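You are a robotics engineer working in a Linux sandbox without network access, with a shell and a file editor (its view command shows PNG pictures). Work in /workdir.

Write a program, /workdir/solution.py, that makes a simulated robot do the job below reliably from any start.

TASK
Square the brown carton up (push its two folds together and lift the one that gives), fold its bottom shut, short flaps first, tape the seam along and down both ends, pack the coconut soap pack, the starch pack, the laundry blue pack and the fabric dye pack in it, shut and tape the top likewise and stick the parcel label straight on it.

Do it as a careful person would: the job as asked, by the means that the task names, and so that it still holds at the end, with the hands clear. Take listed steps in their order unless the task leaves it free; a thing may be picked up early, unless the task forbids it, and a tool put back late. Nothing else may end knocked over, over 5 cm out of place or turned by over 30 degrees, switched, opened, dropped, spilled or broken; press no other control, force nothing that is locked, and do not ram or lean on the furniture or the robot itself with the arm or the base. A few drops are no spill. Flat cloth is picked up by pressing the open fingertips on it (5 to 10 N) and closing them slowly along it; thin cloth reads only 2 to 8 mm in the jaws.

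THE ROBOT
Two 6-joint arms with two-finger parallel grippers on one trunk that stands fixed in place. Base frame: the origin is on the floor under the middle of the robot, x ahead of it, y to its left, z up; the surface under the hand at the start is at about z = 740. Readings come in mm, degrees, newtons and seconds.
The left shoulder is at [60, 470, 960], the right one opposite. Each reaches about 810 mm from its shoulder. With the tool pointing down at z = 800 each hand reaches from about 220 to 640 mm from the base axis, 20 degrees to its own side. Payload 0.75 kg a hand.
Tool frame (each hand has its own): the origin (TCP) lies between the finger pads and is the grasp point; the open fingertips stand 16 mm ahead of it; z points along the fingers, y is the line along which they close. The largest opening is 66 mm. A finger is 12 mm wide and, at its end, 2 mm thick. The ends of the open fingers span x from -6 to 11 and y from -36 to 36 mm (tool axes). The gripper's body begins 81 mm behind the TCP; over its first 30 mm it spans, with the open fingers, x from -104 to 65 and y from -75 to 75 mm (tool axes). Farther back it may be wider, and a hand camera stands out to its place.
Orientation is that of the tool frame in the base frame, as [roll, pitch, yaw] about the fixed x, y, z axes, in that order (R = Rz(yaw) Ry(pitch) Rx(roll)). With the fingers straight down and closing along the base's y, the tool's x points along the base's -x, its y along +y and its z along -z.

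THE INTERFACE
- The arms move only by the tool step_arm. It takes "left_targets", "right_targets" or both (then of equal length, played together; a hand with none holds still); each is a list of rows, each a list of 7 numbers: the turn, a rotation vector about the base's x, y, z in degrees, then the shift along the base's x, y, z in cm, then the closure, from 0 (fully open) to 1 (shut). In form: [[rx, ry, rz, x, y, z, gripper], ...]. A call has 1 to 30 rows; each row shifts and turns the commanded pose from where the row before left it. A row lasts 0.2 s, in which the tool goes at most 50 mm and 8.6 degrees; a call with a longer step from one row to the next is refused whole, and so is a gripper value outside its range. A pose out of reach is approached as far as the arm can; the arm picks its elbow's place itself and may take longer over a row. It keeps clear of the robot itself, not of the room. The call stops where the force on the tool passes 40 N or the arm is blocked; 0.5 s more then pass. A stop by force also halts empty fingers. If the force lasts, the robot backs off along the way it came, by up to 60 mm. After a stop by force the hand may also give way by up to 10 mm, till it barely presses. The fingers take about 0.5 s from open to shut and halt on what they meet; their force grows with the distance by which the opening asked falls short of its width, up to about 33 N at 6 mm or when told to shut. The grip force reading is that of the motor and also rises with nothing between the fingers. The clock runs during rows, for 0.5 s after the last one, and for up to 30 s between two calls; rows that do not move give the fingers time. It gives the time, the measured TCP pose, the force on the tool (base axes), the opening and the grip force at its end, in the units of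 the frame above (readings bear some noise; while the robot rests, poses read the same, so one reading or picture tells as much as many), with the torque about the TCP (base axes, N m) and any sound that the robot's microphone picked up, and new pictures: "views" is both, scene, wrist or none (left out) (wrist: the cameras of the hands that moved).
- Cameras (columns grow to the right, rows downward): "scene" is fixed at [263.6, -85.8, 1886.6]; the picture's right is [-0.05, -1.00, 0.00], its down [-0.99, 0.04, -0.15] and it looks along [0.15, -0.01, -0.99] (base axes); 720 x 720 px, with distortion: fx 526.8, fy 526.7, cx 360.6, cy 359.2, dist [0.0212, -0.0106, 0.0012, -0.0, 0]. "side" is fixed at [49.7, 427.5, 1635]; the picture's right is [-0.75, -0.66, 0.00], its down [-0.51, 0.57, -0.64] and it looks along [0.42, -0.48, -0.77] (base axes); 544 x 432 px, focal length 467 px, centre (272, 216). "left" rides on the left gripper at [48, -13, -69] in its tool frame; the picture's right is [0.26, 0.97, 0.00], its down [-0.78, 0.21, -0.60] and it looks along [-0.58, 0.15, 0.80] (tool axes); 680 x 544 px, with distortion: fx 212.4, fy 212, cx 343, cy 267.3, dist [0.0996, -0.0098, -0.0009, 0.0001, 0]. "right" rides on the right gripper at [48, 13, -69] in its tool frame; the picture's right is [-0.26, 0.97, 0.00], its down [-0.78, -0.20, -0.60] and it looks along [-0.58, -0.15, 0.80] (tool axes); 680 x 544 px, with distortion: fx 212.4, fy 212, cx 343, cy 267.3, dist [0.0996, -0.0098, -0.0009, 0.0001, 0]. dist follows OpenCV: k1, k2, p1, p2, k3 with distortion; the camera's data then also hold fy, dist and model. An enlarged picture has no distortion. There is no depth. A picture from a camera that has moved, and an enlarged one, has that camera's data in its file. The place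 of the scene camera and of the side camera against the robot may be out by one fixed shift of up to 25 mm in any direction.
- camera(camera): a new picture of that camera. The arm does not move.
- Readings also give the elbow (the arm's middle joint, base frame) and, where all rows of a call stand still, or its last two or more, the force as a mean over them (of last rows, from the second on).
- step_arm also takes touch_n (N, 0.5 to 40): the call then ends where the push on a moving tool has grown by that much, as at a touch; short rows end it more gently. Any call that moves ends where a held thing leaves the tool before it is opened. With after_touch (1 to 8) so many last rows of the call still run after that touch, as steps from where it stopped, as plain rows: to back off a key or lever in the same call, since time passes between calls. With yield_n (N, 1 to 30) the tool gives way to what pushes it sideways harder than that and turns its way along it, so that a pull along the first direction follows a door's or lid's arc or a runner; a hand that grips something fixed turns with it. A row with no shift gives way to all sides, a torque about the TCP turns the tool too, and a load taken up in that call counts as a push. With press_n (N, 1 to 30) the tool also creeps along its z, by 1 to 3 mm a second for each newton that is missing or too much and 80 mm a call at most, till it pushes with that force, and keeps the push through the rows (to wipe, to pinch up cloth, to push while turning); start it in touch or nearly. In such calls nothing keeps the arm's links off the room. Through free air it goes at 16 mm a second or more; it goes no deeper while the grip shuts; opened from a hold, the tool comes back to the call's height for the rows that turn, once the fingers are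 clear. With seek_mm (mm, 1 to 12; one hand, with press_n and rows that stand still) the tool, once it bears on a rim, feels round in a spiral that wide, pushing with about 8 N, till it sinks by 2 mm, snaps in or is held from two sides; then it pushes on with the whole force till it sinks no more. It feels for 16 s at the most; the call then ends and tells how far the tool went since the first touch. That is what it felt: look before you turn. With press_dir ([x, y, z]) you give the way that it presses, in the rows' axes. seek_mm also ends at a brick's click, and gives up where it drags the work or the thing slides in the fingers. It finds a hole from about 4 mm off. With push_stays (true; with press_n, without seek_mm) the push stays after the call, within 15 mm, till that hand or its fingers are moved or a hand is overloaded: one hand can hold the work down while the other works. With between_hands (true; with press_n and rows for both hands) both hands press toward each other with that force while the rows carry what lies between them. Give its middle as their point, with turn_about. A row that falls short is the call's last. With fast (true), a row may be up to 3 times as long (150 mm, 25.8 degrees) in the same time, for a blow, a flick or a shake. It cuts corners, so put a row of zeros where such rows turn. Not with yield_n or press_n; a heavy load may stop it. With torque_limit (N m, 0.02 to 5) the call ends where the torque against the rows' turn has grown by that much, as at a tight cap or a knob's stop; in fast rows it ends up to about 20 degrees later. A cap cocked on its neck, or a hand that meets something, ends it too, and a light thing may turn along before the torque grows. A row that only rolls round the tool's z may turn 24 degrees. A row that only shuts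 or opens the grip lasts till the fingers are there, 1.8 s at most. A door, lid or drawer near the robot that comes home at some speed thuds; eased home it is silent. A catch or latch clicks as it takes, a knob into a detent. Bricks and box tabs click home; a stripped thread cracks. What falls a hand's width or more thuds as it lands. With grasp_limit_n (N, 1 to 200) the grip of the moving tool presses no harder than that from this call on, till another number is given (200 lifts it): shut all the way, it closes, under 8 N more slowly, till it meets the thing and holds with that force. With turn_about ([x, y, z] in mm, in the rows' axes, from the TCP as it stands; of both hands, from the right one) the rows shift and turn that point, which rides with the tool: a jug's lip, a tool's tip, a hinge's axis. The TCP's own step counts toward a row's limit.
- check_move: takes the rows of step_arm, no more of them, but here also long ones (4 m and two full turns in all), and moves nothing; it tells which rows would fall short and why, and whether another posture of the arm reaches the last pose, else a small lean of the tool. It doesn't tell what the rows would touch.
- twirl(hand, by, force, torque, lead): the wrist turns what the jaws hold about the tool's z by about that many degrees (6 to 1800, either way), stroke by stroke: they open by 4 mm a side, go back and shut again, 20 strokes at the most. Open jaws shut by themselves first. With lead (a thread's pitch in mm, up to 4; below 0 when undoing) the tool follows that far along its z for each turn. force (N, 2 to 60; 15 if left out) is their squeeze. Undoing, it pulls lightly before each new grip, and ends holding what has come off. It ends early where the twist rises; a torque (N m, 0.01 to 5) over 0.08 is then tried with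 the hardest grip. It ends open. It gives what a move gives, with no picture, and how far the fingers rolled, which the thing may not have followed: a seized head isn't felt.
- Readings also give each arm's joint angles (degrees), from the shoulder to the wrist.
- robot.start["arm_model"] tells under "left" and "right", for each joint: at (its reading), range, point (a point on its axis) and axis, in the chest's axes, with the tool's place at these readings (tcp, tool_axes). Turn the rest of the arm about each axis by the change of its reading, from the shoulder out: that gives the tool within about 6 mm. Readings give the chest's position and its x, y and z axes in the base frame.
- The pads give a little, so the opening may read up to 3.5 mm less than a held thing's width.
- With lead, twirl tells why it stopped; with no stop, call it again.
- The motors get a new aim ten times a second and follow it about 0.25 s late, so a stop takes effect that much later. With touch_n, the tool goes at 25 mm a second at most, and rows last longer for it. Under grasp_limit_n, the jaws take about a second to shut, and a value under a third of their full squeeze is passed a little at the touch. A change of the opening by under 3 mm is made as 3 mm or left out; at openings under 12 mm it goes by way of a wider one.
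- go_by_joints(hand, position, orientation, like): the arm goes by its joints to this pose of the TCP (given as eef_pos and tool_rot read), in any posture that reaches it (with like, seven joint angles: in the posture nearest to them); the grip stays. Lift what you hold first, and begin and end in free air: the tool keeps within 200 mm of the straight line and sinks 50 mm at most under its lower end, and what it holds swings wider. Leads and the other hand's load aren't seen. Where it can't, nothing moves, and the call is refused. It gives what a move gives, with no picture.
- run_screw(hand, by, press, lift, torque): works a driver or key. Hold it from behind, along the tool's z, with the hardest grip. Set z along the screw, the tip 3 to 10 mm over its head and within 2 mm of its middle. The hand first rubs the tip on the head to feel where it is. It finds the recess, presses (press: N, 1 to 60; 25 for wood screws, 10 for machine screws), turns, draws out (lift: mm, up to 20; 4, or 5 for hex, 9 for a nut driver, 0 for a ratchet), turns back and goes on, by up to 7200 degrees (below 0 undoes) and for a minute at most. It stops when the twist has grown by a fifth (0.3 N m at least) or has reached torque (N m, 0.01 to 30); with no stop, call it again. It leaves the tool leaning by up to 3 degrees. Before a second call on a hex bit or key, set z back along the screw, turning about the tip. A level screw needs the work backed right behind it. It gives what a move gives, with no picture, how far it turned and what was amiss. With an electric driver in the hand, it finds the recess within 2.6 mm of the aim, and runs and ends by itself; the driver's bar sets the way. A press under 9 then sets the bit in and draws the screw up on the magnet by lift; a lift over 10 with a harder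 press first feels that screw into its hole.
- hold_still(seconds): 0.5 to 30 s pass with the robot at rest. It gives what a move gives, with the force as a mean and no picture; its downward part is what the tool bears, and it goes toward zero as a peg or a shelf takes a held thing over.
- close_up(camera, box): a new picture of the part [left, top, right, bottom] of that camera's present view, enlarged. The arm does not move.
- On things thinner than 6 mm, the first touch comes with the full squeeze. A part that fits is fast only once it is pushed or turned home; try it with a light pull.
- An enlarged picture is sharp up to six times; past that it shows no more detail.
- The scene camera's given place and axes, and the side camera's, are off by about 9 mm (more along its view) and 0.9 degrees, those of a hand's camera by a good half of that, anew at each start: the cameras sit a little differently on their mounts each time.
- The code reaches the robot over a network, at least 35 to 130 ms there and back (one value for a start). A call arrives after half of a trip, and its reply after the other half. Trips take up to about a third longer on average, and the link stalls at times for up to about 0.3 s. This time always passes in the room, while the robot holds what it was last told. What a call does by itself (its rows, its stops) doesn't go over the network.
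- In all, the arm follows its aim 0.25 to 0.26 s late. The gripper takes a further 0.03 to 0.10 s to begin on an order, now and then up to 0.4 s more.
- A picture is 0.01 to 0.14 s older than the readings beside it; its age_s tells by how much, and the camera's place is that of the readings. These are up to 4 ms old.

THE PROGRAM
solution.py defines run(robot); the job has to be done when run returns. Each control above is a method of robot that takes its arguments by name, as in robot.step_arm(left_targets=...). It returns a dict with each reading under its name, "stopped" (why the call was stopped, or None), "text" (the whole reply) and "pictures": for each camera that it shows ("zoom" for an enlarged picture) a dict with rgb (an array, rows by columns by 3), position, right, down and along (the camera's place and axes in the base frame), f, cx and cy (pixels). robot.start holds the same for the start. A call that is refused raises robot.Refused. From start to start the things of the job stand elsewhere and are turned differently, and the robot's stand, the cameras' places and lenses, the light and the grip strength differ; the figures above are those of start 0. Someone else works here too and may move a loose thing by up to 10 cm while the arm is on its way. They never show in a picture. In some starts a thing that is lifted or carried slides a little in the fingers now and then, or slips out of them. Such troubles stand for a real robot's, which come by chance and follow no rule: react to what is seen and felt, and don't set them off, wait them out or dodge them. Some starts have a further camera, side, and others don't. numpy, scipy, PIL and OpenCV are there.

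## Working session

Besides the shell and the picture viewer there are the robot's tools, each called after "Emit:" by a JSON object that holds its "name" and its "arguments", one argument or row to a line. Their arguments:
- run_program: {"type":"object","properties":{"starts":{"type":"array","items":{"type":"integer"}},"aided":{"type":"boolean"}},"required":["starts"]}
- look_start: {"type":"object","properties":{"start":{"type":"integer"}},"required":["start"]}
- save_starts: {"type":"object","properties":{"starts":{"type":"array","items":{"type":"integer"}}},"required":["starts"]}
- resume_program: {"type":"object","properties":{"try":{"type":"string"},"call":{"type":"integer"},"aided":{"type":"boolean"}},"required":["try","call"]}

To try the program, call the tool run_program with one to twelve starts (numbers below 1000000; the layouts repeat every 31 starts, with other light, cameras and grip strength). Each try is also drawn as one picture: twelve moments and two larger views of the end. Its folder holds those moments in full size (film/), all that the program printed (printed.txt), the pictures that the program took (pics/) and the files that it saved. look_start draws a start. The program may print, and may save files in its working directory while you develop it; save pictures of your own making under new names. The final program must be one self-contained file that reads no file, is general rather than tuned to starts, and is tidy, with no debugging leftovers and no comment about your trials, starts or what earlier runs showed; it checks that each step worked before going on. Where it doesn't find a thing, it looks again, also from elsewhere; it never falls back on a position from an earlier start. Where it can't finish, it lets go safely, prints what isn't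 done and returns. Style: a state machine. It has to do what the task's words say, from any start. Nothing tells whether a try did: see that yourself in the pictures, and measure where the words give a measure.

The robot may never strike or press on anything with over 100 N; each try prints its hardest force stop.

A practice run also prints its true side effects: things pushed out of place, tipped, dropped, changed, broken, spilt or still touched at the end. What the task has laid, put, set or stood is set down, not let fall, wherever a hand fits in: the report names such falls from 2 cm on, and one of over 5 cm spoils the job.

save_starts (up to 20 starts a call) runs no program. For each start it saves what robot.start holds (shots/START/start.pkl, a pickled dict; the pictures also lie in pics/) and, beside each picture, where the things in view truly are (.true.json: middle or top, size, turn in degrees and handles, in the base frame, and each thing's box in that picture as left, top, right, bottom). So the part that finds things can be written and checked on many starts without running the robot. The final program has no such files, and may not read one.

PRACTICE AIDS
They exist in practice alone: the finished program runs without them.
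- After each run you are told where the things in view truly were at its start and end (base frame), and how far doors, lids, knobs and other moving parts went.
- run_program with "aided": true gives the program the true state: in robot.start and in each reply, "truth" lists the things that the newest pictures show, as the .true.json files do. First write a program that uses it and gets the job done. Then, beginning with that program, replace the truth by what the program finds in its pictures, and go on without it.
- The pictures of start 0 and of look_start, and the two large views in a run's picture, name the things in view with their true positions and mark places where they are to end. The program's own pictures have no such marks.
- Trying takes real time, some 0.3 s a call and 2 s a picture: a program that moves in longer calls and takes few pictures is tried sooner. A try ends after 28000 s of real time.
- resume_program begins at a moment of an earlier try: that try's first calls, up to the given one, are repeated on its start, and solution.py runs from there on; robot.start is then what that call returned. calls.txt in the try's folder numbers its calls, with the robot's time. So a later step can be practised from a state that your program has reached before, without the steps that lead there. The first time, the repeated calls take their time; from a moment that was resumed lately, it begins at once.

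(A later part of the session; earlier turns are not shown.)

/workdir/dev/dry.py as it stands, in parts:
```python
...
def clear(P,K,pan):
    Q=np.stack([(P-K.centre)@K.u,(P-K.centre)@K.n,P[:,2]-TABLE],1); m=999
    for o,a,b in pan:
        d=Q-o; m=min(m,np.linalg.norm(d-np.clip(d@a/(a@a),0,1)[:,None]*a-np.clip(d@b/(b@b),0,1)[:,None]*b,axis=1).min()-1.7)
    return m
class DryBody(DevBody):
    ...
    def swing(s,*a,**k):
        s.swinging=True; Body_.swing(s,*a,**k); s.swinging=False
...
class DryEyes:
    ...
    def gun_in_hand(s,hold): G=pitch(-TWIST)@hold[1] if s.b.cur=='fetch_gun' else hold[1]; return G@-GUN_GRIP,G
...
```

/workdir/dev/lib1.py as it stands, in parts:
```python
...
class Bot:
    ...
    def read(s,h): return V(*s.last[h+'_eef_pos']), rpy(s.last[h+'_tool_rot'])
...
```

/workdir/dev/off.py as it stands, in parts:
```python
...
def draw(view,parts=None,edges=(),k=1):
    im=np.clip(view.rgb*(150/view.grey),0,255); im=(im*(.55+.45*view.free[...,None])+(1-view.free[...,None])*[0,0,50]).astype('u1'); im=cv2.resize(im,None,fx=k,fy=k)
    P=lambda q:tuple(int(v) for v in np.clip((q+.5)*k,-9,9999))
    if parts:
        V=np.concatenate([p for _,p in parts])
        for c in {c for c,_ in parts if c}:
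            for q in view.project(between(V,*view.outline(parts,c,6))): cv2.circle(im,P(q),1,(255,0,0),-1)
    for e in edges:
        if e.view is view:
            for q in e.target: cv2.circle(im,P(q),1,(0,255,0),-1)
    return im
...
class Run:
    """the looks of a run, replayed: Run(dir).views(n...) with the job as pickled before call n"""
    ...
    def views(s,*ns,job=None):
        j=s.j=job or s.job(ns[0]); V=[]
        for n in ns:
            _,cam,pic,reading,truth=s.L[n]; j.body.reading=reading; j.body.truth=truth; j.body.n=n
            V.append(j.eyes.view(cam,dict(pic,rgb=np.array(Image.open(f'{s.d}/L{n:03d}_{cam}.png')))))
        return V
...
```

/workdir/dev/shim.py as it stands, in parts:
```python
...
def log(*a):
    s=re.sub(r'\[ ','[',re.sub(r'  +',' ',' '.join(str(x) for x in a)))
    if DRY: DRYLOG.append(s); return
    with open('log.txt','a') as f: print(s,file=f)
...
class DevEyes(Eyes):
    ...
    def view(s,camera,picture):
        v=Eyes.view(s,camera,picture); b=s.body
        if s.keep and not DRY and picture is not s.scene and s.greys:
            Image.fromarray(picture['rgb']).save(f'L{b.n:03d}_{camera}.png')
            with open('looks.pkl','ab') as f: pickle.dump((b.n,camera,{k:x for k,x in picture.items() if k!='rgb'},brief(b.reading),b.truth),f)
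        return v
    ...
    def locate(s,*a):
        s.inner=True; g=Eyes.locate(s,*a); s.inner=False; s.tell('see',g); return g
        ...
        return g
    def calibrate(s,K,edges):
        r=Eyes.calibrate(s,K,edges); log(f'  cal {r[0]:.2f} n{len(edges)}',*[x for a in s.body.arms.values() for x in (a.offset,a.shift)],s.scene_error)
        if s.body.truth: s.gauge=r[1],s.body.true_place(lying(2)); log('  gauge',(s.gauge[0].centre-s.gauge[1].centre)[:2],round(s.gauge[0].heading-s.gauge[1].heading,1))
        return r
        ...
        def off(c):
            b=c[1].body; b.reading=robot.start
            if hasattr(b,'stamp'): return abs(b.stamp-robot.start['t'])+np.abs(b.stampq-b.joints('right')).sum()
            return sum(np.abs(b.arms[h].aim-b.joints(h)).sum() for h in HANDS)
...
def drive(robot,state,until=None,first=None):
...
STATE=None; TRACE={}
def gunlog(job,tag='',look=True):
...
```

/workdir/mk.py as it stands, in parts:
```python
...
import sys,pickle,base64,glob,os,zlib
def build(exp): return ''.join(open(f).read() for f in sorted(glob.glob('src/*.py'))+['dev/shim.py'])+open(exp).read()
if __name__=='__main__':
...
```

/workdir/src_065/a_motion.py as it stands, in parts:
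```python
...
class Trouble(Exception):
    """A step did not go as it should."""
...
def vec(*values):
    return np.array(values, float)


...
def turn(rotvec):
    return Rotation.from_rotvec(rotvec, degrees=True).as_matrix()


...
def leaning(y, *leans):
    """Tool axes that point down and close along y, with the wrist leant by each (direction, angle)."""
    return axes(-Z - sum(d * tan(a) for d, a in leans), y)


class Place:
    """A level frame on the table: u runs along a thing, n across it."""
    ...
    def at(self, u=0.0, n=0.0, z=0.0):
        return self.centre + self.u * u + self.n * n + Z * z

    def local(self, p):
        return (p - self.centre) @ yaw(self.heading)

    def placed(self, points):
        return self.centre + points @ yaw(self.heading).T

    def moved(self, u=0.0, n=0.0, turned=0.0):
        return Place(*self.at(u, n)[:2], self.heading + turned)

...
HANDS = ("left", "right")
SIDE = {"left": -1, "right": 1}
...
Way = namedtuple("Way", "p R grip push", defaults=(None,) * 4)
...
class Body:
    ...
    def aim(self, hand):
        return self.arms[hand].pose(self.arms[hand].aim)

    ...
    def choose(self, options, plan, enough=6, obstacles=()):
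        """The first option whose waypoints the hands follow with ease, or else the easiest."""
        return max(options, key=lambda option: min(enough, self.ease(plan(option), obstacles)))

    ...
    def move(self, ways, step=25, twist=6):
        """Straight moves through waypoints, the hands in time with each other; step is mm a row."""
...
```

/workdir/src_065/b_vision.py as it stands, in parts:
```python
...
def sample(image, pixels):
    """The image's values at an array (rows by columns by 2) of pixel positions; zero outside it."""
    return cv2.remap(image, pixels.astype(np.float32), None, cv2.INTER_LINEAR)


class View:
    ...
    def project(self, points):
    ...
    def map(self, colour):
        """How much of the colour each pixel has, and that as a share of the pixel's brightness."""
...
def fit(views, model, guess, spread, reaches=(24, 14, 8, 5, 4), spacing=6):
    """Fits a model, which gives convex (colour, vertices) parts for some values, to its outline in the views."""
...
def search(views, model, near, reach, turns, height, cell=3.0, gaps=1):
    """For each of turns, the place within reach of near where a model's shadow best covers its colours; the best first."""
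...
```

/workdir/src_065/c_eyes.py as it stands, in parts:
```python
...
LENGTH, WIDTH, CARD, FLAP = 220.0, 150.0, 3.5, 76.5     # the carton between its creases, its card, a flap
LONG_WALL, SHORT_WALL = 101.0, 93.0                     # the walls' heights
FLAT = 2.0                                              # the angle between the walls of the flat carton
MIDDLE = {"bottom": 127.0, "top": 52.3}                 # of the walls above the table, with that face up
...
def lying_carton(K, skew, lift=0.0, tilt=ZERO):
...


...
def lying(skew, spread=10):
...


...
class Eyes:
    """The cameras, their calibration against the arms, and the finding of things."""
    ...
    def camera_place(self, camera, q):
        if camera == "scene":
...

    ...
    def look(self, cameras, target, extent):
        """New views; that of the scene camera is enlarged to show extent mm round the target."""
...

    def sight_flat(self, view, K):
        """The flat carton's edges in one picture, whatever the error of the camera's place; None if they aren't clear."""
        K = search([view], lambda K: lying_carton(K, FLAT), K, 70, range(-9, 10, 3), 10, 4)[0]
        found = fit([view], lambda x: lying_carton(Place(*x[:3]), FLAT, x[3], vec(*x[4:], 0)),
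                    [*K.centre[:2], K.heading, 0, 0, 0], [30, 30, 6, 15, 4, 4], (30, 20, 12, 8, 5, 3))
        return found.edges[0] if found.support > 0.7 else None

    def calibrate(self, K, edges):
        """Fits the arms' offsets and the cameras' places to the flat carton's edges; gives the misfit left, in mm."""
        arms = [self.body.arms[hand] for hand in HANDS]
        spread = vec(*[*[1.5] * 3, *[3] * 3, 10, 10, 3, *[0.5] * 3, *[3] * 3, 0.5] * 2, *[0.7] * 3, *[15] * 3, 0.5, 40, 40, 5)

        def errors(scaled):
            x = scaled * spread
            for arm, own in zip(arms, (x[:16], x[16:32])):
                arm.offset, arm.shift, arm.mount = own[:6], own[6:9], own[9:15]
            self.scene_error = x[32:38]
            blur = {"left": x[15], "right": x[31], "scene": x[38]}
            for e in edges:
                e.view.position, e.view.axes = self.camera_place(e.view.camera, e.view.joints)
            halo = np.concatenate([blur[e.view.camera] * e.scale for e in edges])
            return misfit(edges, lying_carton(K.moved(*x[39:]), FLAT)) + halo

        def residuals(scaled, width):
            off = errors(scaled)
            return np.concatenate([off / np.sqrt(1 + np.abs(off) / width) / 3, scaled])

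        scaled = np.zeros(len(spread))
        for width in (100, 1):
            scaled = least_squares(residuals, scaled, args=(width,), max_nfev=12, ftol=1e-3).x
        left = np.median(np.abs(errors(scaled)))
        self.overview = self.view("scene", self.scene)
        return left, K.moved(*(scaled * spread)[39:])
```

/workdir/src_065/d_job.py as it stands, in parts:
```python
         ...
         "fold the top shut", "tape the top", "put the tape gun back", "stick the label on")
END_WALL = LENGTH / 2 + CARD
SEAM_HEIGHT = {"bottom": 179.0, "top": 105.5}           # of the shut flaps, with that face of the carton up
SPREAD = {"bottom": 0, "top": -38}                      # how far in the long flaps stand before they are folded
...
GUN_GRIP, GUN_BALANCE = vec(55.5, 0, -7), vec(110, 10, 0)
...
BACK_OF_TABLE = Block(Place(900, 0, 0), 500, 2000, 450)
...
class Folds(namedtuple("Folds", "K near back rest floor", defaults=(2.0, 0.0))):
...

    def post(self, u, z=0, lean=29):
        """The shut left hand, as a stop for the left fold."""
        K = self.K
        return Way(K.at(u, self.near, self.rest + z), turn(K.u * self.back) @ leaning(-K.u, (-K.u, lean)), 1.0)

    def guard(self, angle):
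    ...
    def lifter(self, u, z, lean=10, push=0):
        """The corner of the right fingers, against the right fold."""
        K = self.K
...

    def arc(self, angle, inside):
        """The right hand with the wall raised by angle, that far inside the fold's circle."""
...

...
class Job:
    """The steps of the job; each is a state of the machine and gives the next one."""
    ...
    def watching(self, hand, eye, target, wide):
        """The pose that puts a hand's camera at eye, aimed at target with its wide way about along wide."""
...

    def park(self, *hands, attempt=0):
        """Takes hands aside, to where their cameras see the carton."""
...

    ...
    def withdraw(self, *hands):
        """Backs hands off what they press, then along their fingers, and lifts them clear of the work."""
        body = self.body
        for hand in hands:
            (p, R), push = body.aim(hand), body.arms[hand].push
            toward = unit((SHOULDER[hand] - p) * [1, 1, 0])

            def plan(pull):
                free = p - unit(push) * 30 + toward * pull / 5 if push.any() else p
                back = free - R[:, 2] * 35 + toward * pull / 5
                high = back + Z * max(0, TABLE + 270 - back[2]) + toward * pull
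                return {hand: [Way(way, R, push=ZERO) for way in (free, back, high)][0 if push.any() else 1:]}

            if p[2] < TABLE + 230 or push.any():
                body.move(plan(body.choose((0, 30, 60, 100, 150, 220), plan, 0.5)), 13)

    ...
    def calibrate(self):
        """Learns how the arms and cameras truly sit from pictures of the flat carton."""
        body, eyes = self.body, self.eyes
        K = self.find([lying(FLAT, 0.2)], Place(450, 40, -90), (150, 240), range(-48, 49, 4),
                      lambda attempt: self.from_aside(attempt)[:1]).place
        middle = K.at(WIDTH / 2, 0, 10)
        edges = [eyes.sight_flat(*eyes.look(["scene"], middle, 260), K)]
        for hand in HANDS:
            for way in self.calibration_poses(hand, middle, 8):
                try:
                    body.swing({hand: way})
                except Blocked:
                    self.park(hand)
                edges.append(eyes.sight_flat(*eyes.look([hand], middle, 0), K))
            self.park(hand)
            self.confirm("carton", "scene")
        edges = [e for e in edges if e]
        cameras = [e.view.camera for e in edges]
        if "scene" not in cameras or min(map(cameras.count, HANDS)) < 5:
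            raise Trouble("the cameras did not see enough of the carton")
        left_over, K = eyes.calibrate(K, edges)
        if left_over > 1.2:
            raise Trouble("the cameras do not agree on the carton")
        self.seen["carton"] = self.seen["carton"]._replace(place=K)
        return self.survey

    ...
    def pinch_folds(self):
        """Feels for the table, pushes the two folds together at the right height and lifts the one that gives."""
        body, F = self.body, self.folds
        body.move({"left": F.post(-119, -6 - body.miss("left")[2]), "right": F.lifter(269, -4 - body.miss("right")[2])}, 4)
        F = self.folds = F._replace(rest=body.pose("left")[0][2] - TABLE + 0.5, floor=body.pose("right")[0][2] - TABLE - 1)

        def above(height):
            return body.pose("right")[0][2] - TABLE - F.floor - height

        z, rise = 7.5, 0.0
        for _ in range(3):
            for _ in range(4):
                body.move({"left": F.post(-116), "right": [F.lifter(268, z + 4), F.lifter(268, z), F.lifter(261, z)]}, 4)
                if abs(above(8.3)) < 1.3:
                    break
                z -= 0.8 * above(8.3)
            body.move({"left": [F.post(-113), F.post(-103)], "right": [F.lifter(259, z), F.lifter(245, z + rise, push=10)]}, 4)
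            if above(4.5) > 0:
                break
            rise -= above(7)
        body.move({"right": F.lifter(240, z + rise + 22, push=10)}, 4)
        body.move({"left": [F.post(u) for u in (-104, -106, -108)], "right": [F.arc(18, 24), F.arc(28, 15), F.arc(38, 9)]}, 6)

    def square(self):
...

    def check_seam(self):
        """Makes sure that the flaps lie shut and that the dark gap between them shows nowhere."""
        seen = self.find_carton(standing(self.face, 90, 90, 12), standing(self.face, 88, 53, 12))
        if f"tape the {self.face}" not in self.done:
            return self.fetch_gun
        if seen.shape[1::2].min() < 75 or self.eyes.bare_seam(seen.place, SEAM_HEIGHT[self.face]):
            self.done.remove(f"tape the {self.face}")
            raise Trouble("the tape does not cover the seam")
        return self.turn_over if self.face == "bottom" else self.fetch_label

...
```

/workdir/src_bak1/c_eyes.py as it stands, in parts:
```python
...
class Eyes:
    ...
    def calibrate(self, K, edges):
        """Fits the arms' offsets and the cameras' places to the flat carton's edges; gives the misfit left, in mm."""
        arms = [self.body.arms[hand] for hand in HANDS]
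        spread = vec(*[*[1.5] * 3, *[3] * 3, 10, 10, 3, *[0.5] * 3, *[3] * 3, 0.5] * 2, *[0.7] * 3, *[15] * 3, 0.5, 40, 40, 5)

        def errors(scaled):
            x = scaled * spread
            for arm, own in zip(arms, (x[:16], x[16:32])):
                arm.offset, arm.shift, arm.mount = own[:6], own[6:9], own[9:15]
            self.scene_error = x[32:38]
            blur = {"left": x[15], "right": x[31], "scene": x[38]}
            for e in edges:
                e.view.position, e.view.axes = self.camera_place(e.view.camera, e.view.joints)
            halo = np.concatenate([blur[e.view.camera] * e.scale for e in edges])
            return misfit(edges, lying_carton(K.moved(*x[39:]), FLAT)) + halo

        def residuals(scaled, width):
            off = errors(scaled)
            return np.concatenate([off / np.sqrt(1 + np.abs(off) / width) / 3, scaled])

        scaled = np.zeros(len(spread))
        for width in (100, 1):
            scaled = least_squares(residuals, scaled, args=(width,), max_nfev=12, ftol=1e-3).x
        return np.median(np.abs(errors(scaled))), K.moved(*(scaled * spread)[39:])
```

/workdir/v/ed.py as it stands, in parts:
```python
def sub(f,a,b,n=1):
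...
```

```bash
cd /workdir; cat v/ed.py; cat > v/e1.py <<'E'
exec(open('v/ed.py').read())
# 1: left post pushes by force
sub(D,'''    def post(self, u, z=0, lean=29):
        """The shut left hand, as a stop for the left fold."""
        K = self.K
        return Way(K.at(u, self.near, self.rest + z), turn(K.u * self.back) @ leaning(-K.u, (-K.u, lean)), 1.0)
''','''    def post(self, u, z=0, lean=29, push=0):
        """The shut left hand, as a stop for the left fold."""
        K = self.K
        R = turn(K.u * self.back) @ leaning(-K.u, (-K.u, lean))
        return Way(K.at(u, self.near, self.rest + z), R, 1.0, (K.u - Z / 4) * push)
''')
sub(D,'''            body.move({"left": [F.post(-113), F.post(-103)], "right": [F.lifter(259, z), F.lifter(245, z + rise, push=10)]}, 4)
''','''            body.move({"left": [F.post(-113), F.post(-110, push=13)],
                       "right": [F.lifter(259, z), F.lifter(245, z + rise, push=10)]}, 4)
''')
sub(D,'''        body.move({"left": [F.post(u) for u in (-104, -106, -108)], "right": [F.arc(18, 24), F.arc(28, 15), F.arc(38, 9)]}, 6)
''','''        body.move({"left": [F.post(-110, push=push) for push in (11, 8, 4)],
                   "right": [F.arc(18, 24), F.arc(28, 15), F.arc(38, 9)]}, 6)
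''')
sub(D,"body.choose((0, 30, 60, 100, 150, 220), plan, 0.5)","body.choose((0, 30, 60, 100, 150, 220), plan, 5)")
# 3: two-pass calibration
sub(C,'''    def calibrate(self, K, edges):
        """Fits the arms' offsets and the cameras' places to the flat carton's edges; gives the misfit left, in mm."""
''','''    def calibrate(self, K, views):
        """Learns how the arms and cameras sit from the clearest views of the flat carton, then from all that agree."""
        edges = [e for e in (self.sight_flat(view, K) for view in views) if e]
        for least in (2, 5):
            cameras = [e.view.camera for e in edges]
            if "scene" not in cameras or min(map(cameras.count, HANDS)) < least:
                raise Trouble("the cameras did not see enough of the carton")
            left_over, K = self.adjust(K, views, edges)
            edges = [e for e in (self.sight_flat(view, K, True) for view in views) if e]
        if left_over > 1.2:
            raise Trouble("the cameras do not agree on the carton")
        self.overview = self.view("scene", self.scene)
        return K

    def adjust(self, K, views, edges):
        """Fits the arms' offsets and the cameras' places to the flat carton's edges; gives the misfit left, in mm."""
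''')
sub(C,'''            for e in edges:
                e.view.position, e.view.axes = self.camera_place(e.view.camera, e.view.joints)
''','''            for view in views:
                view.position, view.axes = self.camera_place(view.camera, view.joints)
''')
sub(C,'''        left = np.median(np.abs(errors(scaled)))
        self.overview = self.view("scene", self.scene)
        return left, K.moved(*(scaled * spread)[39:])''','''        return np.median(np.abs(errors(scaled))), K.moved(*(scaled * spread)[39:])''')
sub(C,'''    def sight_flat(self, view, K):
        """The flat carton's edges in one picture, whatever the error of the camera's place; None if they aren't clear."""
        K = search([view], lambda K: lying_carton(K, FLAT), K, 70, range(-9, 10, 3), 10, 4)[0]
        found = fit([view], lambda x: lying_carton(Place(*x[:3]), FLAT, x[3], vec(*x[4:], 0)),
                    [*K.centre[:2], K.heading, 0, 0, 0], [30, 30, 6, 15, 4, 4], (30, 20, 12, 8, 5, 3))
        return found.edges[0] if found.support > 0.7 else None
''','''    def sight_flat(self, view, K, close=False):
        """The flat carton's edges in one picture, close to K or wherever the camera's error puts them; None if unclear."""
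        if not close:
            K = search([view], lambda K: lying_carton(K, FLAT), K, 70, range(-9, 10, 3), 10, 4)[0]
        found = fit([view], lambda x: lying_carton(Place(*x[:3]), FLAT, x[3], vec(*x[4:], 0)),
                    [*K.centre[:2], K.heading, 0, 0, 0], [30, 30, 6, 15, 4, 4], (30, 20, 12, 8, 5, 3)[2 * close:])
        return found.edges[0] if found.support > (0.6 if close else 0.7) else None
''')
sub(D,'''        edges = [eyes.sight_flat(*eyes.look(["scene"], middle, 260), K)]
''','''        views = eyes.look(["scene"], middle, 260)
''')
sub(D,'''                edges.append(eyes.sight_flat(*eyes.look([hand], middle, 0), K))
''','''                views += eyes.look([hand], middle, 0)
''')
sub(D,'''        edges = [e for e in edges if e]
        cameras = [e.view.camera for e in edges]
        if "scene" not in cameras or min(map(cameras.count, HANDS)) < 5:
            raise Trouble("the cameras did not see enough of the carton")
        left_over, K = eyes.calibrate(K, edges)
        if left_over > 1.2:
            raise Trouble("the cameras do not agree on the carton")
        self.seen["carton"] = self.seen["carton"]._replace(place=K)
''','''        self.seen["carton"] = self.seen["carton"]._replace(place=eyes.calibrate(K, views))
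''')
S='dev/shim.py'
sub(S,'''    def calibrate(s,K,edges):
        r=Eyes.calibrate(s,K,edges); log(f'  cal {r[0]:.2f} n{len(edges)}',''','''    def adjust(s,K,views,edges):
        r=Eyes.adjust(s,K,views,edges); log(f'  cal {r[0]:.2f} n{len(edges)}',''')
E
python3 v/e1.py; cat > dev/cal9.py <<'E'
exec(open('dev/off.py').read())
for d in sys.argv[1:]:
    r=Run(d); ns=[n for n in sorted(r.L) if n<46]; hs=[n for n in ns if r.L[n][1]!='scene'][:16]; sc=[n for n in ns if r.L[n][1]=='scene' and n<hs[0]]
    V=r.views(sc[-2]); j=r.j; K=j.eyes.locate(V,[lying(FLAT,.2)],Place(450,40,-90),(150,240),range(-48,49,4)).place
    V=r.views(sc[-1],*hs,job=j); print(d); t=time.time()
    try: j.eyes.calibrate(K,V)
    except Trouble as e: print(e)
    print(round(time.time()-t))
E
python3 dev/cal9.py 065_start55 065_start56 065_start39 065_start60 2>&1 | grep -v gauge | cut -c1-230
```

```text
def sub(f,a,b,n=1):
    s=open(f).read(); assert s.count(a)>=1,(f,a)
    if n: assert s.count(a)==n,(a,s.count(a))
    open(f,'w').write(s.replace(a,b))
A,B,C,D,M='src/a_motion.py','src/b_vision.py','src/c_eyes.py','src/d_job.py','src/e_machine.py'
065_start55
  cal 0.36 n11 [ 0.   0.4 -0.2 -2.   2.2 -1.5] [-0.2  0.7  0.8] [ 1.1  0.1  0.  -3.6 -1.  -1.5] [-5.9  6.8 -0.8] [ -0.3  -0.6   0.2  10.5 -14.5 -17.7]
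  cal 0.40 n17 [-0.   0.5 -0.3 -2.   2.1 -1.5] [-0.4  0.1  1.2] [ 1.1 -0.2  0.3 -3.5 -1.1 -1.6] [-4.5  6.5 -1.7] [ -0.3  -0.6   0.1  11.  -14.8 -17.8]
5
065_start56
  cal 0.34 n17 [-0.1 -0.   0.1 -1.2 -2.6 -3.1] [-7.9  2.2 -0.7] [ 0.8 -0.2 -0.4 -0.2 -0.4 -1.9] [ 4.8  0.7 -2.1] [-0.4 -0.2 -0.6  5.3 -5.1 -5.9]
  cal 0.35 n17 [-0.1 -0.   0.1 -1.2 -2.6 -3.1] [-7.5  1.9 -0.7] [ 0.8 -0.2 -0.4 -0.2 -0.4 -1.9] [ 5.   0.5 -2.1] [-0.4 -0.2 -0.6  5.5 -5.4 -5.9]
5
065_start39
  cal 0.35 n17 [-0.5 -0.  -0.4  1.   0.3  1. ] [-0.8  3.4 -1.6] [ 0.7  0.  -0.3 -1.7 -0.7 -3.3] [-0.6  2.  -2.3] [ -0.2  -0.3  -0.2   1.9 -10.1   6.3]
  cal 0.36 n17 [-0.5 -0.  -0.4  1.   0.3  1. ] [-0.8  3.2 -1.6] [ 0.8  0.1 -0.3 -1.7 -0.7 -3.2] [ 0.1  1.4 -2.1] [ -0.2  -0.3  -0.2   1.7 -10.3   6.4]
5
065_start60
  cal 0.39 n16 [-1.1  0.6 -0.5  1.  -1.2 -1.9] [-8.8 -0.   0.4] [-2.1  0.6 -0.5  6.5  1.4 -2.6] [ 6.4 -0.   3.7] [ 0.2  0.2 -0.4  5.3 -0.6 -1.1]
  cal 0.40 n17 [-1.   0.6 -0.5  1.  -1.2 -1.9] [-8.9  0.5  0.3] [-1.9  0.5 -0.4  6.4  1.4 -2.4] [ 6.7 -0.3  3.3] [ 0.2  0.2 -0.4  5.  -0.5 -1.2]
5
```

```bash
cd /workdir; cat dev/dry.py | cut -c1-260; cat dev/x1.py; cat mk.py
```

```text
"""dry run of all motions for all layouts: reach, joint margins, arm-arm clearance, hand-carton clearance"""
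import sys; sys.path.insert(0,'.')
import mk
exec(mk.build(sys.argv[1])); DRY=True; DRYLOG=[]
def segd(a,b,c,d):
    t=np.linspace(0,1,9)[:,None]; P=a+(b-a)*t; Q=c+(d-c)*t; return np.linalg.norm(P[:,None]-Q[None],axis=2).min()
def caps(b,h,q):
    a=b.arms[h]; e,w,R,_=links(h,q); p=w+R[:,2]*HAND; T=lambda *v:p+R@vec(*v)
    C=[(T(0,0,10),T(0,0,-40),10),(T(0,-25,-70),T(0,25,-70),22),(T(0,-58,-100),T(0,58,-100),19),(T(0,0,-110),w,35),(T(-88,0,-115),T(-50,0,-130),22),(T(50,0,-80),T(50,0,-85),17),(w,e,30)]
    if a.weight>4:
        G=R@b.job.gun_axes; g=lambda *v:p+G@(vec(*v)-GUN_GRIP); C+=[(g(-50,0,0),g(65,0,0),20),(g(137,27,0),g(137,27,0),58),(g(235,-33,-15),g(235,-33,15),13)]
    return C
def pts(b,h):
    a=b.arms[h]; p,R=forward(h,a.aim); o=(1-a.grip)*33; P=[]
    if b.held and h=='left': o=b.held[1]/2
    for s in (0,.25,.5,.75): P+=[(x,y*(o+2+37*s),16-97*s) for x in (-6-24*s,11+24*s) for y in (1,-1)]
    P+=[(x,y,z) for x in (-25,0,25) for y in (-75,-40,0,40,75) for z in (-81,-111)]+[(x,y,z) for x,z in ((65,-69),(65,-94),(-101,-96),(-75,-108),(-104,-130),(-90,-150)) for y in (-25,0,25)]+[(x,y,z) for x in (-35,35) for y in (-35,35) for z in (-140,-170,-200)
    P=p+np.array(P)@R.T
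    if a.weight>4:
        G=R@b.job.gun_axes; P=np.r_[P,[p+G@(vec(x+r*cos(k),y+r*sin(k),z)-GUN_GRIP) for x,y,r in ((137,27,53),(235,-33,12),(-55,0,11)) for k in range(0,360,45) for z in (-27,27)]]
    if b.held and h=='left':
        (l,w,t),B=b.held[0],b.held[2]; P=np.r_[P,[p+R[:,2]*16+R@B@vec(x*l/2,y*w/2,z) for x in (-1,0,1) for y in (-1,1) for z in (PACK_BITE,PACK_BITE-t)]]
    return P
def panels(face,short,long):
    top=SEAM_HEIGHT[face]; L=[]
    for s in (1,-1):
        L+=[(vec(s*111.7,-77,0),Y*154,Z*(top-7)),(vec(-112,s*76.7,0),X*224,Z*(top-3.5)),(vec(s*111.7,-73,top-7),Y*146,76*vec(-s*sin(short),0,cos(short))),(vec(-108,s*76.7,top-3.5),X*216,76*vec(0,-s*sin(long),cos(long)))]
    return L
def clear(P,K,pan):
    Q=np.stack([(P-K.centre)@K.u,(P-K.centre)@K.n,P[:,2]-TABLE],1); m=999
    for o,a,b in pan:
        d=Q-o; m=min(m,np.linalg.norm(d-np.clip(d@a/(a@a),0,1)[:,None]*a-np.clip(d@b/(b@b),0,1)[:,None]*b,axis=1).min()-1.7)
    return m
class DryBody(DevBody):
    held=None; pan=None; swinging=False
    def joints(s,h): return s.arms[h].aim
    def wait(s,t): s.t+=t
    def opening(s,h): return 22 if s.arms[h].weight else 0
    def grip(s,h,c,**k):
        s.arms[h].grip=c; s.t+=1
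        if s.cur.endswith('_pack'):
            size=PACKS[s.name][0]; R=s.aim(h)[1]; y=unit(R[:,1]); u=unit(np.cross(y,Z)); s.held=(size,size[1],R.T@np.stack([u,y,np.cross(u,y)],1)) if c==1 else None; return size[1]
        return {'stand_up':3,'fetch_gun':22,'make_room':22,'tidy_gun':22}.get(s.cur,50)
    def swing(s,*a,**k):
        s.swinging=True; Body_.swing(s,*a,**k); s.swinging=False
    def play(s,paths):
        N=len(next(iter(paths.values()))); s.t+=N*.2+.7; s.sounds+=['rip','snap'] if s.cur=='cut_tape' and s.moves>1 else ['rip']; st=s.stat.setdefault(s.cur+s.job.face[0].upper(),dict(reach=0,q3=0,marg=999,q5=99,gap=999,low=999,box=999))
        for i in range(N):
            for h,P in paths.items():
                a=s.arms[h]; a.aim,a.grip,a.push=P[i]; q=a.aim
                st['reach']=max(st['reach'],np.linalg.norm(links(h,q)[1]-SHOULDER[h])); st['marg']=min(st['marg'],(q-LOWEST).min(),(HIGHEST-q).min()); st['q5']=min(st['q5'],q[4]); st['q3']=max(st['q3'],q[2])
                if s.pan and (s.swinging and not s.stale() or s.cur in('fetch_pack','stow_pack','fetch_gun','clear_seam','lay_gun_down')):
                    c=clear(pts(s,h),s.K,s.pan)
                    if c<st['box']: st['box']=c; s.where[s.cur]=(h,s.K.local(s.aim(h)[0]).round(),getattr(s,'name',''))
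            if 'label' in s.cur and 'right' in paths:
                P=pts(s,'right')[8:]; st['hand']=min(st.get('hand',999),Block(s.K,227,157,105.5).distance(P)); st['feed']=min(st.get('feed',999),s.job.feeder.distance(P)); st['tab']=min(st.get('tab',999),P[:,2].min()-TABLE)
            if i%3==0 or i==N-1:
                A,B=[caps(s,h,s.arms[h].aim) for h in HANDS]
                if len(paths)>1 or 'tape' in s.cur or s.cur in('round_edge','shift_hold') or 'label' in s.cur: st['gap']=min(st['gap'],min(segd(a,b,c,d)-r-r2 for a,b,r in A for c,d,r2 in B))
                st['low']=min(st['low'],*[p[2]-r-(TABLE if p[0]-r>175 else 834) for a,b,r in A[2:7]+B[2:7] for p in (a,b)])
    def mark(s,n): s.cur=n; s.moves=0
    def choose(s,options,plan,enough=6,obstacles=()):
        o=Body_.choose(s,options,plan,enough,obstacles)
        if not isinstance(o,Way): s.where['o_'+s.cur]=(o,round(s.ease(plan(o),obstacles)))
        return o
    def move(s,*a,**k): s.moves+=1; Body_.move(s,*a,**k)
    def stale(s):
        if s.moves>0 and s.cur in('fold_long_flaps','fold_short_flaps','spread_flaps'):
            f=s.job.face; s.pan=panels(f,*{'fold_long_flaps':(88,53),'fold_short_flaps':(85,SPREAD[f]),'spread_flaps':(0,-38)}[s.cur])
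        if s.moves>0 and s.cur=='turn_over': s.K=s.job.station; s.pan=panels('top',0,0)
        return False
S0=pickle.load(open('shots/0/start.pkl','rb'))
class DryEyes:
    def __init__(s,b,L):
        s.b=b; s.L=L; s.lenses={}
        for h in HANDS:
            R=Rotation.from_euler('xyz',S0[h+'_tool_rot'],degrees=True).as_matrix(); s.lenses[h]=R.T@(S0['pictures'][h]['position']-S0[h+'_eef_pos']),R.T@axes_of(S0['pictures'][h])
    def look(s,cams,*a): s.b.pics+=len(cams); return [namedtuple('V','camera evidence')(c,lambda *a:-np.ones(3)) for c in cams]
    def bare_seam(s,*a): return False
    def sight_flat(s,v,K): return namedtuple('E','view')(v)
    def calibrate(s,K,e): return .5,K
    def refine(s,views,thing,place,shape,*a): return Sighting(thing,place,shape,.1,1)
    def gun_in_hand(s,hold): G=pitch(-TWIST)@hold[1] if s.b.cur=='fetch_gun' else hold[1]; return G@-GUN_GRIP,G
    def locate(s,views,things,near,reach,turns):
        b=s.b; t=things[0]; L=s.L; shape=np.array(t.usual)
        if t.name=='carton':
            if len(shape)==1: P=Place(*L['c']) if shape[0]<5 else near.moved(-5)
            else:
                P=b.job.station.moved(turned=TURN if shape[1]>40 else 0); b.K=P; b.pan=panels(b.job.face,shape[2],shape[1])
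        elif t.name=='tape gun': P=b.job.gun_aside if b.cur in('make_room','fetch_gun') else b.job.gun_rest() if b.cur=='tidy_gun' else Place(*L['gun']).moved(-93.7,-17.3)
        elif t.name=='label': P=near if b.cur in('lay_label','press_label') else Place(*L['lab'][:2],L['lab'][2]+90)
        else: b.name=t.name; P=Place(*L['packs'][t.name.split()[-2]])
        return Sighting(t,P,shape,.1,1)
FIRST='calibrate'; SHOW=None; TURN=4; TWIST=5
LAY=pickle.load(open('dev/layouts.pkl','rb')); USE=range(31)
if len(sys.argv)>2: exec(sys.argv[2])
ALL={}
for i in USE:
    L=LAY[i]; b=DryBody.__new__(DryBody); b.arms={h:Arm(h) for h in HANDS}; b.t=0; b.stat={}; b.where={}; b.sounds=[]; b.pics=0; e=DryEyes(b,L); GL['Body'],GL['Eyes']=lambda r:b,lambda x:e; job=b.job=DevJob(None); GL['Body']=Body_
    for h,a in b.arms.items(): a.aim=a.solve(vec(350,-450*SIDE[h],1080),leaning(Y))
    step=getattr(job,FIRST)
    try:
        while step: b.mark(step.__name__); b.cur=step.__name__; step=step()
    except Trouble as e: print(i,b.cur,job.face,getattr(b,'name',''),e)
    if SHOW: print(i,eval(SHOW),end=' | ')
    for k,v in b.stat.items():
        A=ALL.setdefault(k,{})
        for n,x in v.items():
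            if n not in A or (x>A[n][0] if n in('reach','q3') else x<A[n][0]): A[n]=(x,i,b.where.get(k[:-1]))
print('t',b.t,'pics',b.pics)
for k,v in ALL.items(): print(k,*[f'{n} {x:.0f}({i})' for n,(x,i,w) in v.items() if x<999],v['box'][2] if v['box'][0]<15 else '')
class DevJob(Job): pass
def run(robot): drive(robot,STATE)
"""mk.py exp.py [run call]...: builds solution.py from src + shim + experiment (+ saved states for resumes)"""
import sys,pickle,base64,glob,os,zlib
def build(exp): return ''.join(open(f).read() for f in sorted(glob.glob('src/*.py'))+['dev/shim.py'])+open(exp).read()
if __name__=='__main__':
    src=build(sys.argv[1]); A=sys.argv[2:]
    if A:
        st=[pickle.load(open((f'runs/{r}' if os.path.isdir(f'runs/{r}') else glob.glob(f'runs/{r}*')[0])+'/states.pkl','rb'))[int(c)] for r,c in zip(A[::2],A[1::2])]
        src+=f"import zlib\nSTATE=pickle.loads(zlib.decompress(base64.b64decode({base64.b64encode(zlib.compress(pickle.dumps(st)))!r})))\n"
    open('solution.py','w').write(src)
```

```bash
cd /workdir; cat > v/e2.py <<'E'
exec(open('v/ed.py').read())
sub(C,'''    def sight_flat(self, view, K, close=False):''','''    def tape_down(self, view, K, end, height):
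        """How far down an end wall the tape reaches, by its colour against the bare card on either side."""
        across, down = np.meshgrid(np.arange(-56, 57, 2.0), np.arange(8, 80, 2.0))
        pixels = view.project(K.placed(np.stack([np.full_like(across, end * END_WALL), across, height - down], -1)))
        colours = np.log(sample(view.rgb, pixels) + 8)
        left, strip, right = (np.median(colours[:, abs(across[0] - middle) <= 12], 1) for middle in (-44, 0, 44))
        contrast = np.linalg.norm(strip - (left + right) / 2, axis=1)
        return 7 + 2 * np.append(0, np.cumsum(np.clip(contrast, 0, 0.12) - 0.06)).argmax()

    def sight_flat(self, view, K, close=False):''')
sub(D,'''END_WALL = LENGTH / 2 + CARD
''','')
sub(C,'''FLAT = 2.0  ''','''END_WALL = LENGTH / 2 + CARD                            # its outer face, from the carton's middle
FLAT = 2.0  ''')
sub(D,'''    def check_seam(self):
''','''    def tape_on_ends(self):
        """How far the tape is seen to reach down the far and the near end wall."""
        K, top = self.carton, SEAM_HEIGHT[self.face]

        def facing(hand):
            end = SIDE[hand]
            ways = [self.watching(hand, K.at(end * (END_WALL + out), -end * aside, top + up), K.at(end * END_WALL, 0, top - 30), K.n)
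                    for out, aside, up in ((150, 40, 110), (140, 80, 120), (130, 130, 130), (100, 140, 150))]
            return self.body.choose(ways, lambda way: {hand: [way]}, 6, [BACK_OF_TABLE])

        self.body.swing({hand: facing(hand) for hand in HANDS})
        return [self.eyes.tape_down(view, K, SIDE[view.camera], top) for view in self.eyes.look(HANDS, K.centre, 0)]

    def check_seam(self):
''')
sub('dev/dry.py',"    def calibrate(s,K,e): return .5,K","    def calibrate(s,K,e): return K\n    def tape_down(s,v,K,end,h): s.b.where[f'e{end}{h}']=K.local(s.b.aim(v.camera)[0]).round(); return 50")
E
python3 v/e2.py; cat > dev/x3.py <<'E'
def farlog(job):
    b=job.body; gunlog(job)
    if b.cur=='tape_far_end' and job.twist:
        a=b.arms['right']; job.eyes.gun_in_hand((job.gun_axes@-GUN_GRIP,job.gun_axes))
class DevJob(Job):
    def check_seam(s):
        nxt=Job.check_seam(s); log('  ENDS',s.tape_on_ends()); s.park(*HANDS); return nxt
for n in ('tape_far_end','cut_tape'): TRACE[n]=farlog
def run(robot): drive(robot,STATE)
E
python3 dev/dry.py dev/x3.py "TURN=8;TWIST=5;USE=(0,3,8,9,17,24);SHOW='[v for k,v in b.where.items() if k[0]==\"e\"]'" > v/dry.txt 2>&1; grep -E "check_seam|array|Error|turn_over|fetch_label" v/dry.txt | cut -c1-900
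```

```text
0 [array([-237.,   10.,  199.]), array([168., -38., 276.]), array([-168.,   37.,  192.]), array([166., -74., 214.])] | 3 [array([-237.,   10.,  199.]), array([ 217., -102.,  238.]), array([-168.,   37.,  192.]), array([166., -74., 214.])] | 8 [array([-237.,   10.,  199.]), array([ 217., -102.,  238.]), array([-168.,   37.,  192.]), array([166., -74., 214.])] | 9 [array([-237.,   10.,  199.]), array([ 217., -102.,  238.]), array([-168.,   37.,  192.]), array([166., -74., 214.])] | 17 [array([-237.,   10.,  199.]), array([ 217., -102.,  238.]), array([-168.,   37.,  192.]), array([166., -74., 214.])] | 24 [array([-237.,   10.,  199.]), array([ 217., -102.,  238.]), array([-168.,   37.,  192.]), array([166., -74., 214.])] | t 861.1999999999997 pics 161
clear_seamB reach 538(9) q3 107(9) marg 41(9) q5 43(0) low 174(9) box -1(9) ('right', array([ -7.,   0., 149.]), 'fabric dye pack')
check_seamB reach 588(0) q3 134(9) marg 22(0) q5 31(0) gap 403(0) low 106(0) box 100(9) 
turn_overB reach 556(0) q3 129(0) marg 13(0) q5 43(0) gap 151(0) low 61(0) box 48(9) 
turn_overT reach 563(0) q3 130(0) marg 8(0) q5 37(9) gap 152(0) low 60(0) box 69(0) 
stow_packT reach 589(0) q3 123(9) marg 10(0) q5 36(9) gap 460(3) low 83(9) box 0(0) ('left', array([-48., -30.,  50.]), 'laundry blue pack')
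clear_seamT reach 529(9) q3 113(9) marg 37(9) q5 30(0) low 106(0) box -1(9) ('right', array([ -7.,   0., 149.]), 'fabric dye pack')
check_seamT reach 545(9) q3 131(9) marg 29(9) q5 28(9) gap 341(3) low 109(0) box 104(9) 
fetch_labelT reach 495(0) q3 156(9) marg 20(9) q5 35(0) gap 438(0) low 39(8) box 244(0) hand 277(0) feed 39(8) tab 40(8) 
```

```bash
cd /workdir; python3 mk.py dev/x3.py; timeout 280 python3 dev/fake.py 3 2>&1 | tail -5 | cut -c1-200
```

```text
TROUBLE tidy_gun the tape gun did not slide to its place
== give_up:tidy_gun @281 t466
== end @282 t469
UNDONE ['tape the bottom', 'pack the coconut soap pack', 'pack the starch pack', 'pack the laundry blue pack', 'pack the fabric dye pack', 'fold the top shut', 'tape the top', 'put the tape gun back',
cpu 24.558563947677612
```

Emit:
{"name": "run_program", "arguments": {
  "starts": [39,55,56,61,62,63,64,65,66,67,68,69],
  "aided": true
}}

```text
start 39: the program ran to its end; ended at 889 s after 472 calls; force stops 5, the hardest at 42 N; side effects: none; picture: runs/066_start39/film.png
truly, at the start (base frame, mm): brown carton middle [421.0, 91.0, 742.0], turned -83.0 degrees; coconut soap pack middle [595.0, 307.0, 762.0], turned -170.0 degrees; brown carton inside top [377.0, 86.0, 818.0], turned -83.0 degrees; starch pack middle [580.0, 393.0, 761.0], turned -170.0 degrees; laundry blue pack middle [469.0, 285.0, 759.0], turned -170.0 degrees; fabric dye pack middle [454.0, 371.0, 758.0], turned -170.0 degrees; parcel label middle [378.0, -420.0, 815.0], turned -84.0 degrees; goods tray middle [524.0, 339.0, 745.0], turned 100.0 degrees; brown carton back bottom flap middle [350.0, -68.0, 751.0], turned to 0.0 degrees (shut 90.0, open 0.0); brown carton back wall middle [439.0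, -58.0, 751.0], turned to 178.0 degrees (shut 90.0, open 0.0); brown carton front bottom flap middle [333.0, 81.0, 742.0], turned to 0.0 degrees (shut 90.0, open 0.0); brown carton left wall middle [417.0, 126.0, 748.0], turned to 2.0 degrees (shut 90.0, open 0.0); brown carton left bottom flap middle [333.0, 116.0, 748.0], turned to 0.0 degrees (shut 90.0, open 0.0); brown carton left top flap middle [502.0, 135.0, 748.0], turned to 0.0 degrees (shut 90.0, open 0.0); blue tape gun middle [424.0, -241.0, 769.0], turned 3.0 degrees; brown carton back top flap middle [527.0, -48.0, 751.0], turned to 0.0 degrees (shut 90.0, open 0.0)
truly, at the end (base frame, mm): brown carton middle [354.0, -80.0, 866.0], turned -36.0 degrees; coconut soap pack middle [595.0, 307.0, 762.0], turned -170.0 degrees; brown carton inside top [399.0, -18.0, 911.0], turned -36.0 degrees; starch pack middle [580.0, 393.0, 761.0], turned -170.0 degrees; laundry blue pack middle [469.0, 285.0, 759.0], turned -170.0 degrees; fabric dye pack middle [454.0, 371.0, 758.0], turned -170.0 degrees; parcel label middle [377.0, -422.0, 815.0], turned -83.0 degrees; label feeder middle [403.0, -418.0, 777.0], turned -83.0 degrees; blue tape gun middle [416.0, -294.0, 769.0], turned 2.0 degrees; brown carton left bottom flap middle [339.0, 27.0, 908.0], turned to 98.1 degrees (shut 90.0, open 0.0); brown carton back bottom flap middle [419.0, 15.0, 917.0], turned to 90.4 degrees (shut 90.0, open 0.0); brown carton left wall middle [308.0, 49.0, 866.0], turned to 91.1 degrees (shut 90.0, open 0.0); brown carton front bottom flap middle [377.0, -49.0, 917.0], turned to 90.5 degrees (shut 90.0, open 0.0); brown carton back wall middle [442.0, 46.0, 866.0], turned to 88.9 degrees (shut 90.0, open 0.0); brown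 carton right bottom flap middle [457.0, -61.0, 910.0], turned to 94.7 degrees (shut 90.0, open 0.0); brown carton right wall middle [489.0, -82.0, 866.0], turned to 91.1 degrees (shut 90.0, open 0.0)
truly, parts that move: brown carton back bottom flap turns from 90 (shut) to 0 (open) degrees: 0 at the start, -7.4 to 90.8 on the way, 90.4 at the end; brown carton back wall turns from 90 (shut) to 0 (open) degrees: 178 at the start, 45 to 178 on the way, 88.9 at the end; brown carton front bottom flap turns from 90 (shut) to 0 (open) degrees: 0 at the start, -1.5 to 90.6 on the way, 90.5 at the end; brown carton left wall turns from 90 (shut) to 0 (open) degrees: 2 at the start, 2 to 135 on the way, 91.1 at the end; brown carton left bottom flap turns from 90 (shut) to 0 (open) degrees: 0 at the start, 0 to 162.6 on the way, 98.1 at the end; brown carton left top flap turns from 90 (shut) to 0 (open) degrees: 0 at the start, -0.1 to 1 on the way, 1 at the end; brown carton back top flap turns from 90 (shut) to 0 (open) degrees: 0 at the start, -1.4 to 4.5 on the way, 0.4 at the end; brown carton front top flap turns from 90 (shut) to 0 (open) degrees: 0 at the start, -1.9 to 17.3 on the way, 6.7 at the end
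cut_tape: stopped in row 3 (right hand): the force on the tool passed its limit at 40 N (the readings are from after the stop); the commanded pose is now the measured one.
clear_seam: the tape was not laid and cut in one piece.
spread_flaps: stopped in row 18 (right hand): the force on the tool passed its limit at 42 N (the readings are from after the stop); the commanded pose is now the measured one.
spread_flaps: stopped in row 18 (right hand): the force on the tool passed its limit at 41 N (the readings are from after the stop); the commanded pose is now the measured one.
spread_flaps: stopped in row 18 (right hand): the force on the tool passed its limit at 42 N (the readings are from after the stop); the commanded pose is now the measured one.
spread_flaps: stopped in row 18 (right hand): the force on the tool passed its limit at 40 N (the readings are from after the stop); the commanded pose is now the measured one.

start 55: the program ran to its end; ended at 1040 s after 524 calls; force stops 0; side effects: none; picture: runs/066_start55/film.png
truly, at the start (base frame, mm): brown carton middle [390.0, -56.0, 742.0], turned -103.0 degrees; coconut soap pack middle [550.0, 316.0, 762.0], turned -35.0 degrees; brown carton inside top [346.0, -47.0, 818.0], turned -103.0 degrees; starch pack middle [499.0, 244.0, 761.0], turned -35.0 degrees; laundry blue pack middle [655.0, 242.0, 759.0], turned -35.0 degrees; fabric dye pack middle [604.0, 170.0, 758.0], turned -35.0 degrees; parcel label middle [397.0, -621.0, 815.0], turned -67.0 degrees; orange t-shirt middle [404.0, 584.0, 776.0], its own corners (two of the hem, then the upper outer ends) [[325.0, 580.0, 745.0], [397.0, 588.0, 745.0], [453.0, 486.0, 745.0], [349.0, 661.0, 745.0]], the middle of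 its top edge [488.0, 561.0, 749.0], 20% lying open; white wash basket middle [401.0, 575.0, 780.0], turned -90.0 degrees; brown carton back bottom flap middle [270.0, -183.0, 751.0], turned to 0.0 degrees (shut 90.0, open 0.0); brown carton back wall middle [357.0, -203.0, 751.0], turned to 178.0 degrees (shut 90.0, open 0.0); brown carton back top flap middle [444.0, -222.0, 751.0], turned to 0.0 degrees (shut 90.0, open 0.0); brown carton front bottom flap middle [303.0, -37.0, 742.0], turned to 0.0 degrees (shut 90.0, open 0.0); brown carton left bottom flap middle [314.0, -4.0, 748.0], turned to 0.0 degrees (shut 90.0, open 0.0); brown carton left wall middle [397.0, -22.0, 748.0], turned to 2.0 degrees (shut 90.0, open 0.0); brown carton front top flap middle [476.0, -76.0, 742.0], turned to 0.0 degrees (shut 90.0, open 0.0)
truly, at the end (base frame, mm): brown carton middle [342.0, -77.0, 792.0], turned 147.0 degrees; coconut soap pack middle [411.0, -76.0, 765.0], turned -29.0 degrees; brown carton inside top [383.0, -13.0, 748.0], turned 147.0 degrees; starch pack middle [450.0, -17.0, 764.0], turned -35.0 degrees; laundry blue pack middle [325.0, -11.0, 762.0], turned -38.0 degrees; fabric dye pack middle [364.0, 41.0, 761.0], turned 145.0 degrees; parcel label middle [396.0, 17.0, 845.0], turned -122.0 degrees; blue tape gun middle [460.0, -395.0, 769.0], turned -1.0 degrees; label feeder middle [421.0, -610.0, 777.0], turned -67.0 degrees; brown carton right top flap middle [322.0, 27.0, 839.0], turned to 90.0 degrees (shut 90.0, open 0.0); brown carton back top flap middle [405.0, 19.0, 843.0], turned to 90.3 degrees (shut 90.0, open 0.0); brown carton front top flap middle [363.0, -45.0, 843.0], turned to 90.3 degrees (shut 90.0, open 0.0); brown carton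 left top flap middle [446.0, -52.0, 839.0], turned to 90.0 degrees (shut 90.0, open 0.0); brown carton back wall middle [426.0, 52.0, 792.0], turned to 89.8 degrees (shut 90.0, open 0.0); brown carton right wall middle [290.0, 48.0, 792.0], turned to 90.2 degrees (shut 90.0, open 0.0); brown carton left wall middle [478.0, -73.0, 792.0], turned to 90.2 degrees (shut 90.0, open 0.0)
truly, parts that move: brown carton back bottom flap turns from 90 (shut) to 0 (open) degrees: 0 at the start, -7.7 to 91 on the way, 90 at the end; brown carton back wall turns from 90 (shut) to 0 (open) degrees: 178 at the start, 45 to 178 on the way, 89.8 at the end; brown carton back top flap turns from 90 (shut) to 0 (open) degrees: 0 at the start, -74 to 90.6 on the way, 90.3 at the end; brown carton front bottom flap turns from 90 (shut) to 0 (open) degrees: 0 at the start, -1.5 to 90.8 on the way, 90 at the end; brown carton left bottom flap turns from 90 (shut) to 0 (open) degrees: 0 at the start, 0 to 164.3 on the way, 89.7 at the end; brown carton left wall turns from 90 (shut) to 0 (open) degrees: 2 at the start, 2 to 135 on the way, 90.2 at the end; brown carton front top flap turns from 90 (shut) to 0 (open) degrees: 0 at the start, -66.8 to 90.6 on the way, 90.3 at the end; brown carton left top flap turns from 90 (shut) to 0 (open) degrees: 0 at the start, 0 to 136.7 on the way, 90 at the end
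fetch_pack: the laundry blue pack is not in the fingers.

start 56: the program ran to its end; ended at 1038 s after 555 calls; force stops 0; side effects: none; picture: runs/066_start56/film.png
truly, at the start (base frame, mm): brown carton middle [395.0, 128.0, 742.0], turned -65.0 degrees; coconut soap pack middle [601.0, 435.0, 762.0], turned -170.0 degrees; brown carton inside top [355.0, 109.0, 818.0], turned -65.0 degrees; starch pack middle [585.0, 521.0, 761.0], turned -170.0 degrees; laundry blue pack middle [475.0, 412.0, 759.0], turned -170.0 degrees; fabric dye pack middle [459.0, 499.0, 758.0], turned -170.0 degrees; parcel label middle [415.0, -413.0, 815.0], turned -104.0 degrees; brown carton back bottom flap middle [377.0, -46.0, 751.0], turned to 0.0 degrees (shut 90.0, open 0.0); brown carton front bottom flap middle [314.0, 90.0, 742.0], turned to 0.0 degrees (shut 90.0, open 0.0); brown carton left bottom flap middle [303.0, 124.0, 748.0], turned to 0.0 degrees (shut 90.0, open 0.0); brown carton back wall middle [458.0, -9.0, 751.0], turned to 178.0 degrees (shut 90.0, open 0.0); brown carton left wall middle [380.0, 159.0, 748.0], turned to 2.0 degrees (shut 90.0, open 0.0); blue tape gun middle [450.0, -186.0, 769.0], turned 0.0 degrees; brown carton back top flap middle [539.0, 29.0, 751.0], turned to 0.0 degrees (shut 90.0, open 0.0); brown carton left top flap middle [457.0, 195.0, 748.0], turned to 0.0 degrees (shut 90.0, open 0.0); brown carton front top flap middle [476.0, 165.0, 742.0], turned to 0.0 degrees (shut 90.0, open 0.0)
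truly, at the end (base frame, mm): brown carton middle [341.0, -86.0, 792.0], turned 150.0 degrees; coconut soap pack middle [408.0, -79.0, 765.0], turned 153.0 degrees; brown carton inside top [378.0, -19.0, 748.0], turned 150.0 degrees; starch pack middle [440.0, -16.0, 764.0], turned 152.0 degrees; laundry blue pack middle [325.0, -24.0, 762.0], turned 151.0 degrees; fabric dye pack middle [353.0, 34.0, 761.0], turned 153.0 degrees; parcel label middle [391.0, 4.0, 845.0], turned 62.0 degrees; label feeder middle [441.0, -419.0, 777.0], turned -104.0 degrees; blue tape gun middle [448.0, -214.0, 769.0], turned 0.0 degrees; brown carton front top flap middle [359.0, -53.0, 843.0], turned to 90.3 degrees (shut 90.0, open 0.0); brown carton left top flap middle [443.0, -56.0, 839.0], turned to 90.0 degrees (shut 90.0, open 0.0); brown carton back top flap middle [399.0, 14.0, 843.0], turned to 90.3 degrees (shut 90.0, open 0.0); brown carton right top flap middle [315.0, 16.0, 839.0], turned to 90.0 degrees (shut 90.0, open 0.0); brown carton left wall middle [477.0, -75.0, 792.0], turned to 90.5 degrees (shut 90.0, open 0.0); brown carton back wall middle [418.0, 47.0, 792.0], turned to 89.5 degrees (shut 90.0, open 0.0); brown carton right wall middle [282.0, 36.0, 792.0], turned to 90.5 degrees (shut 90.0, open 0.0)
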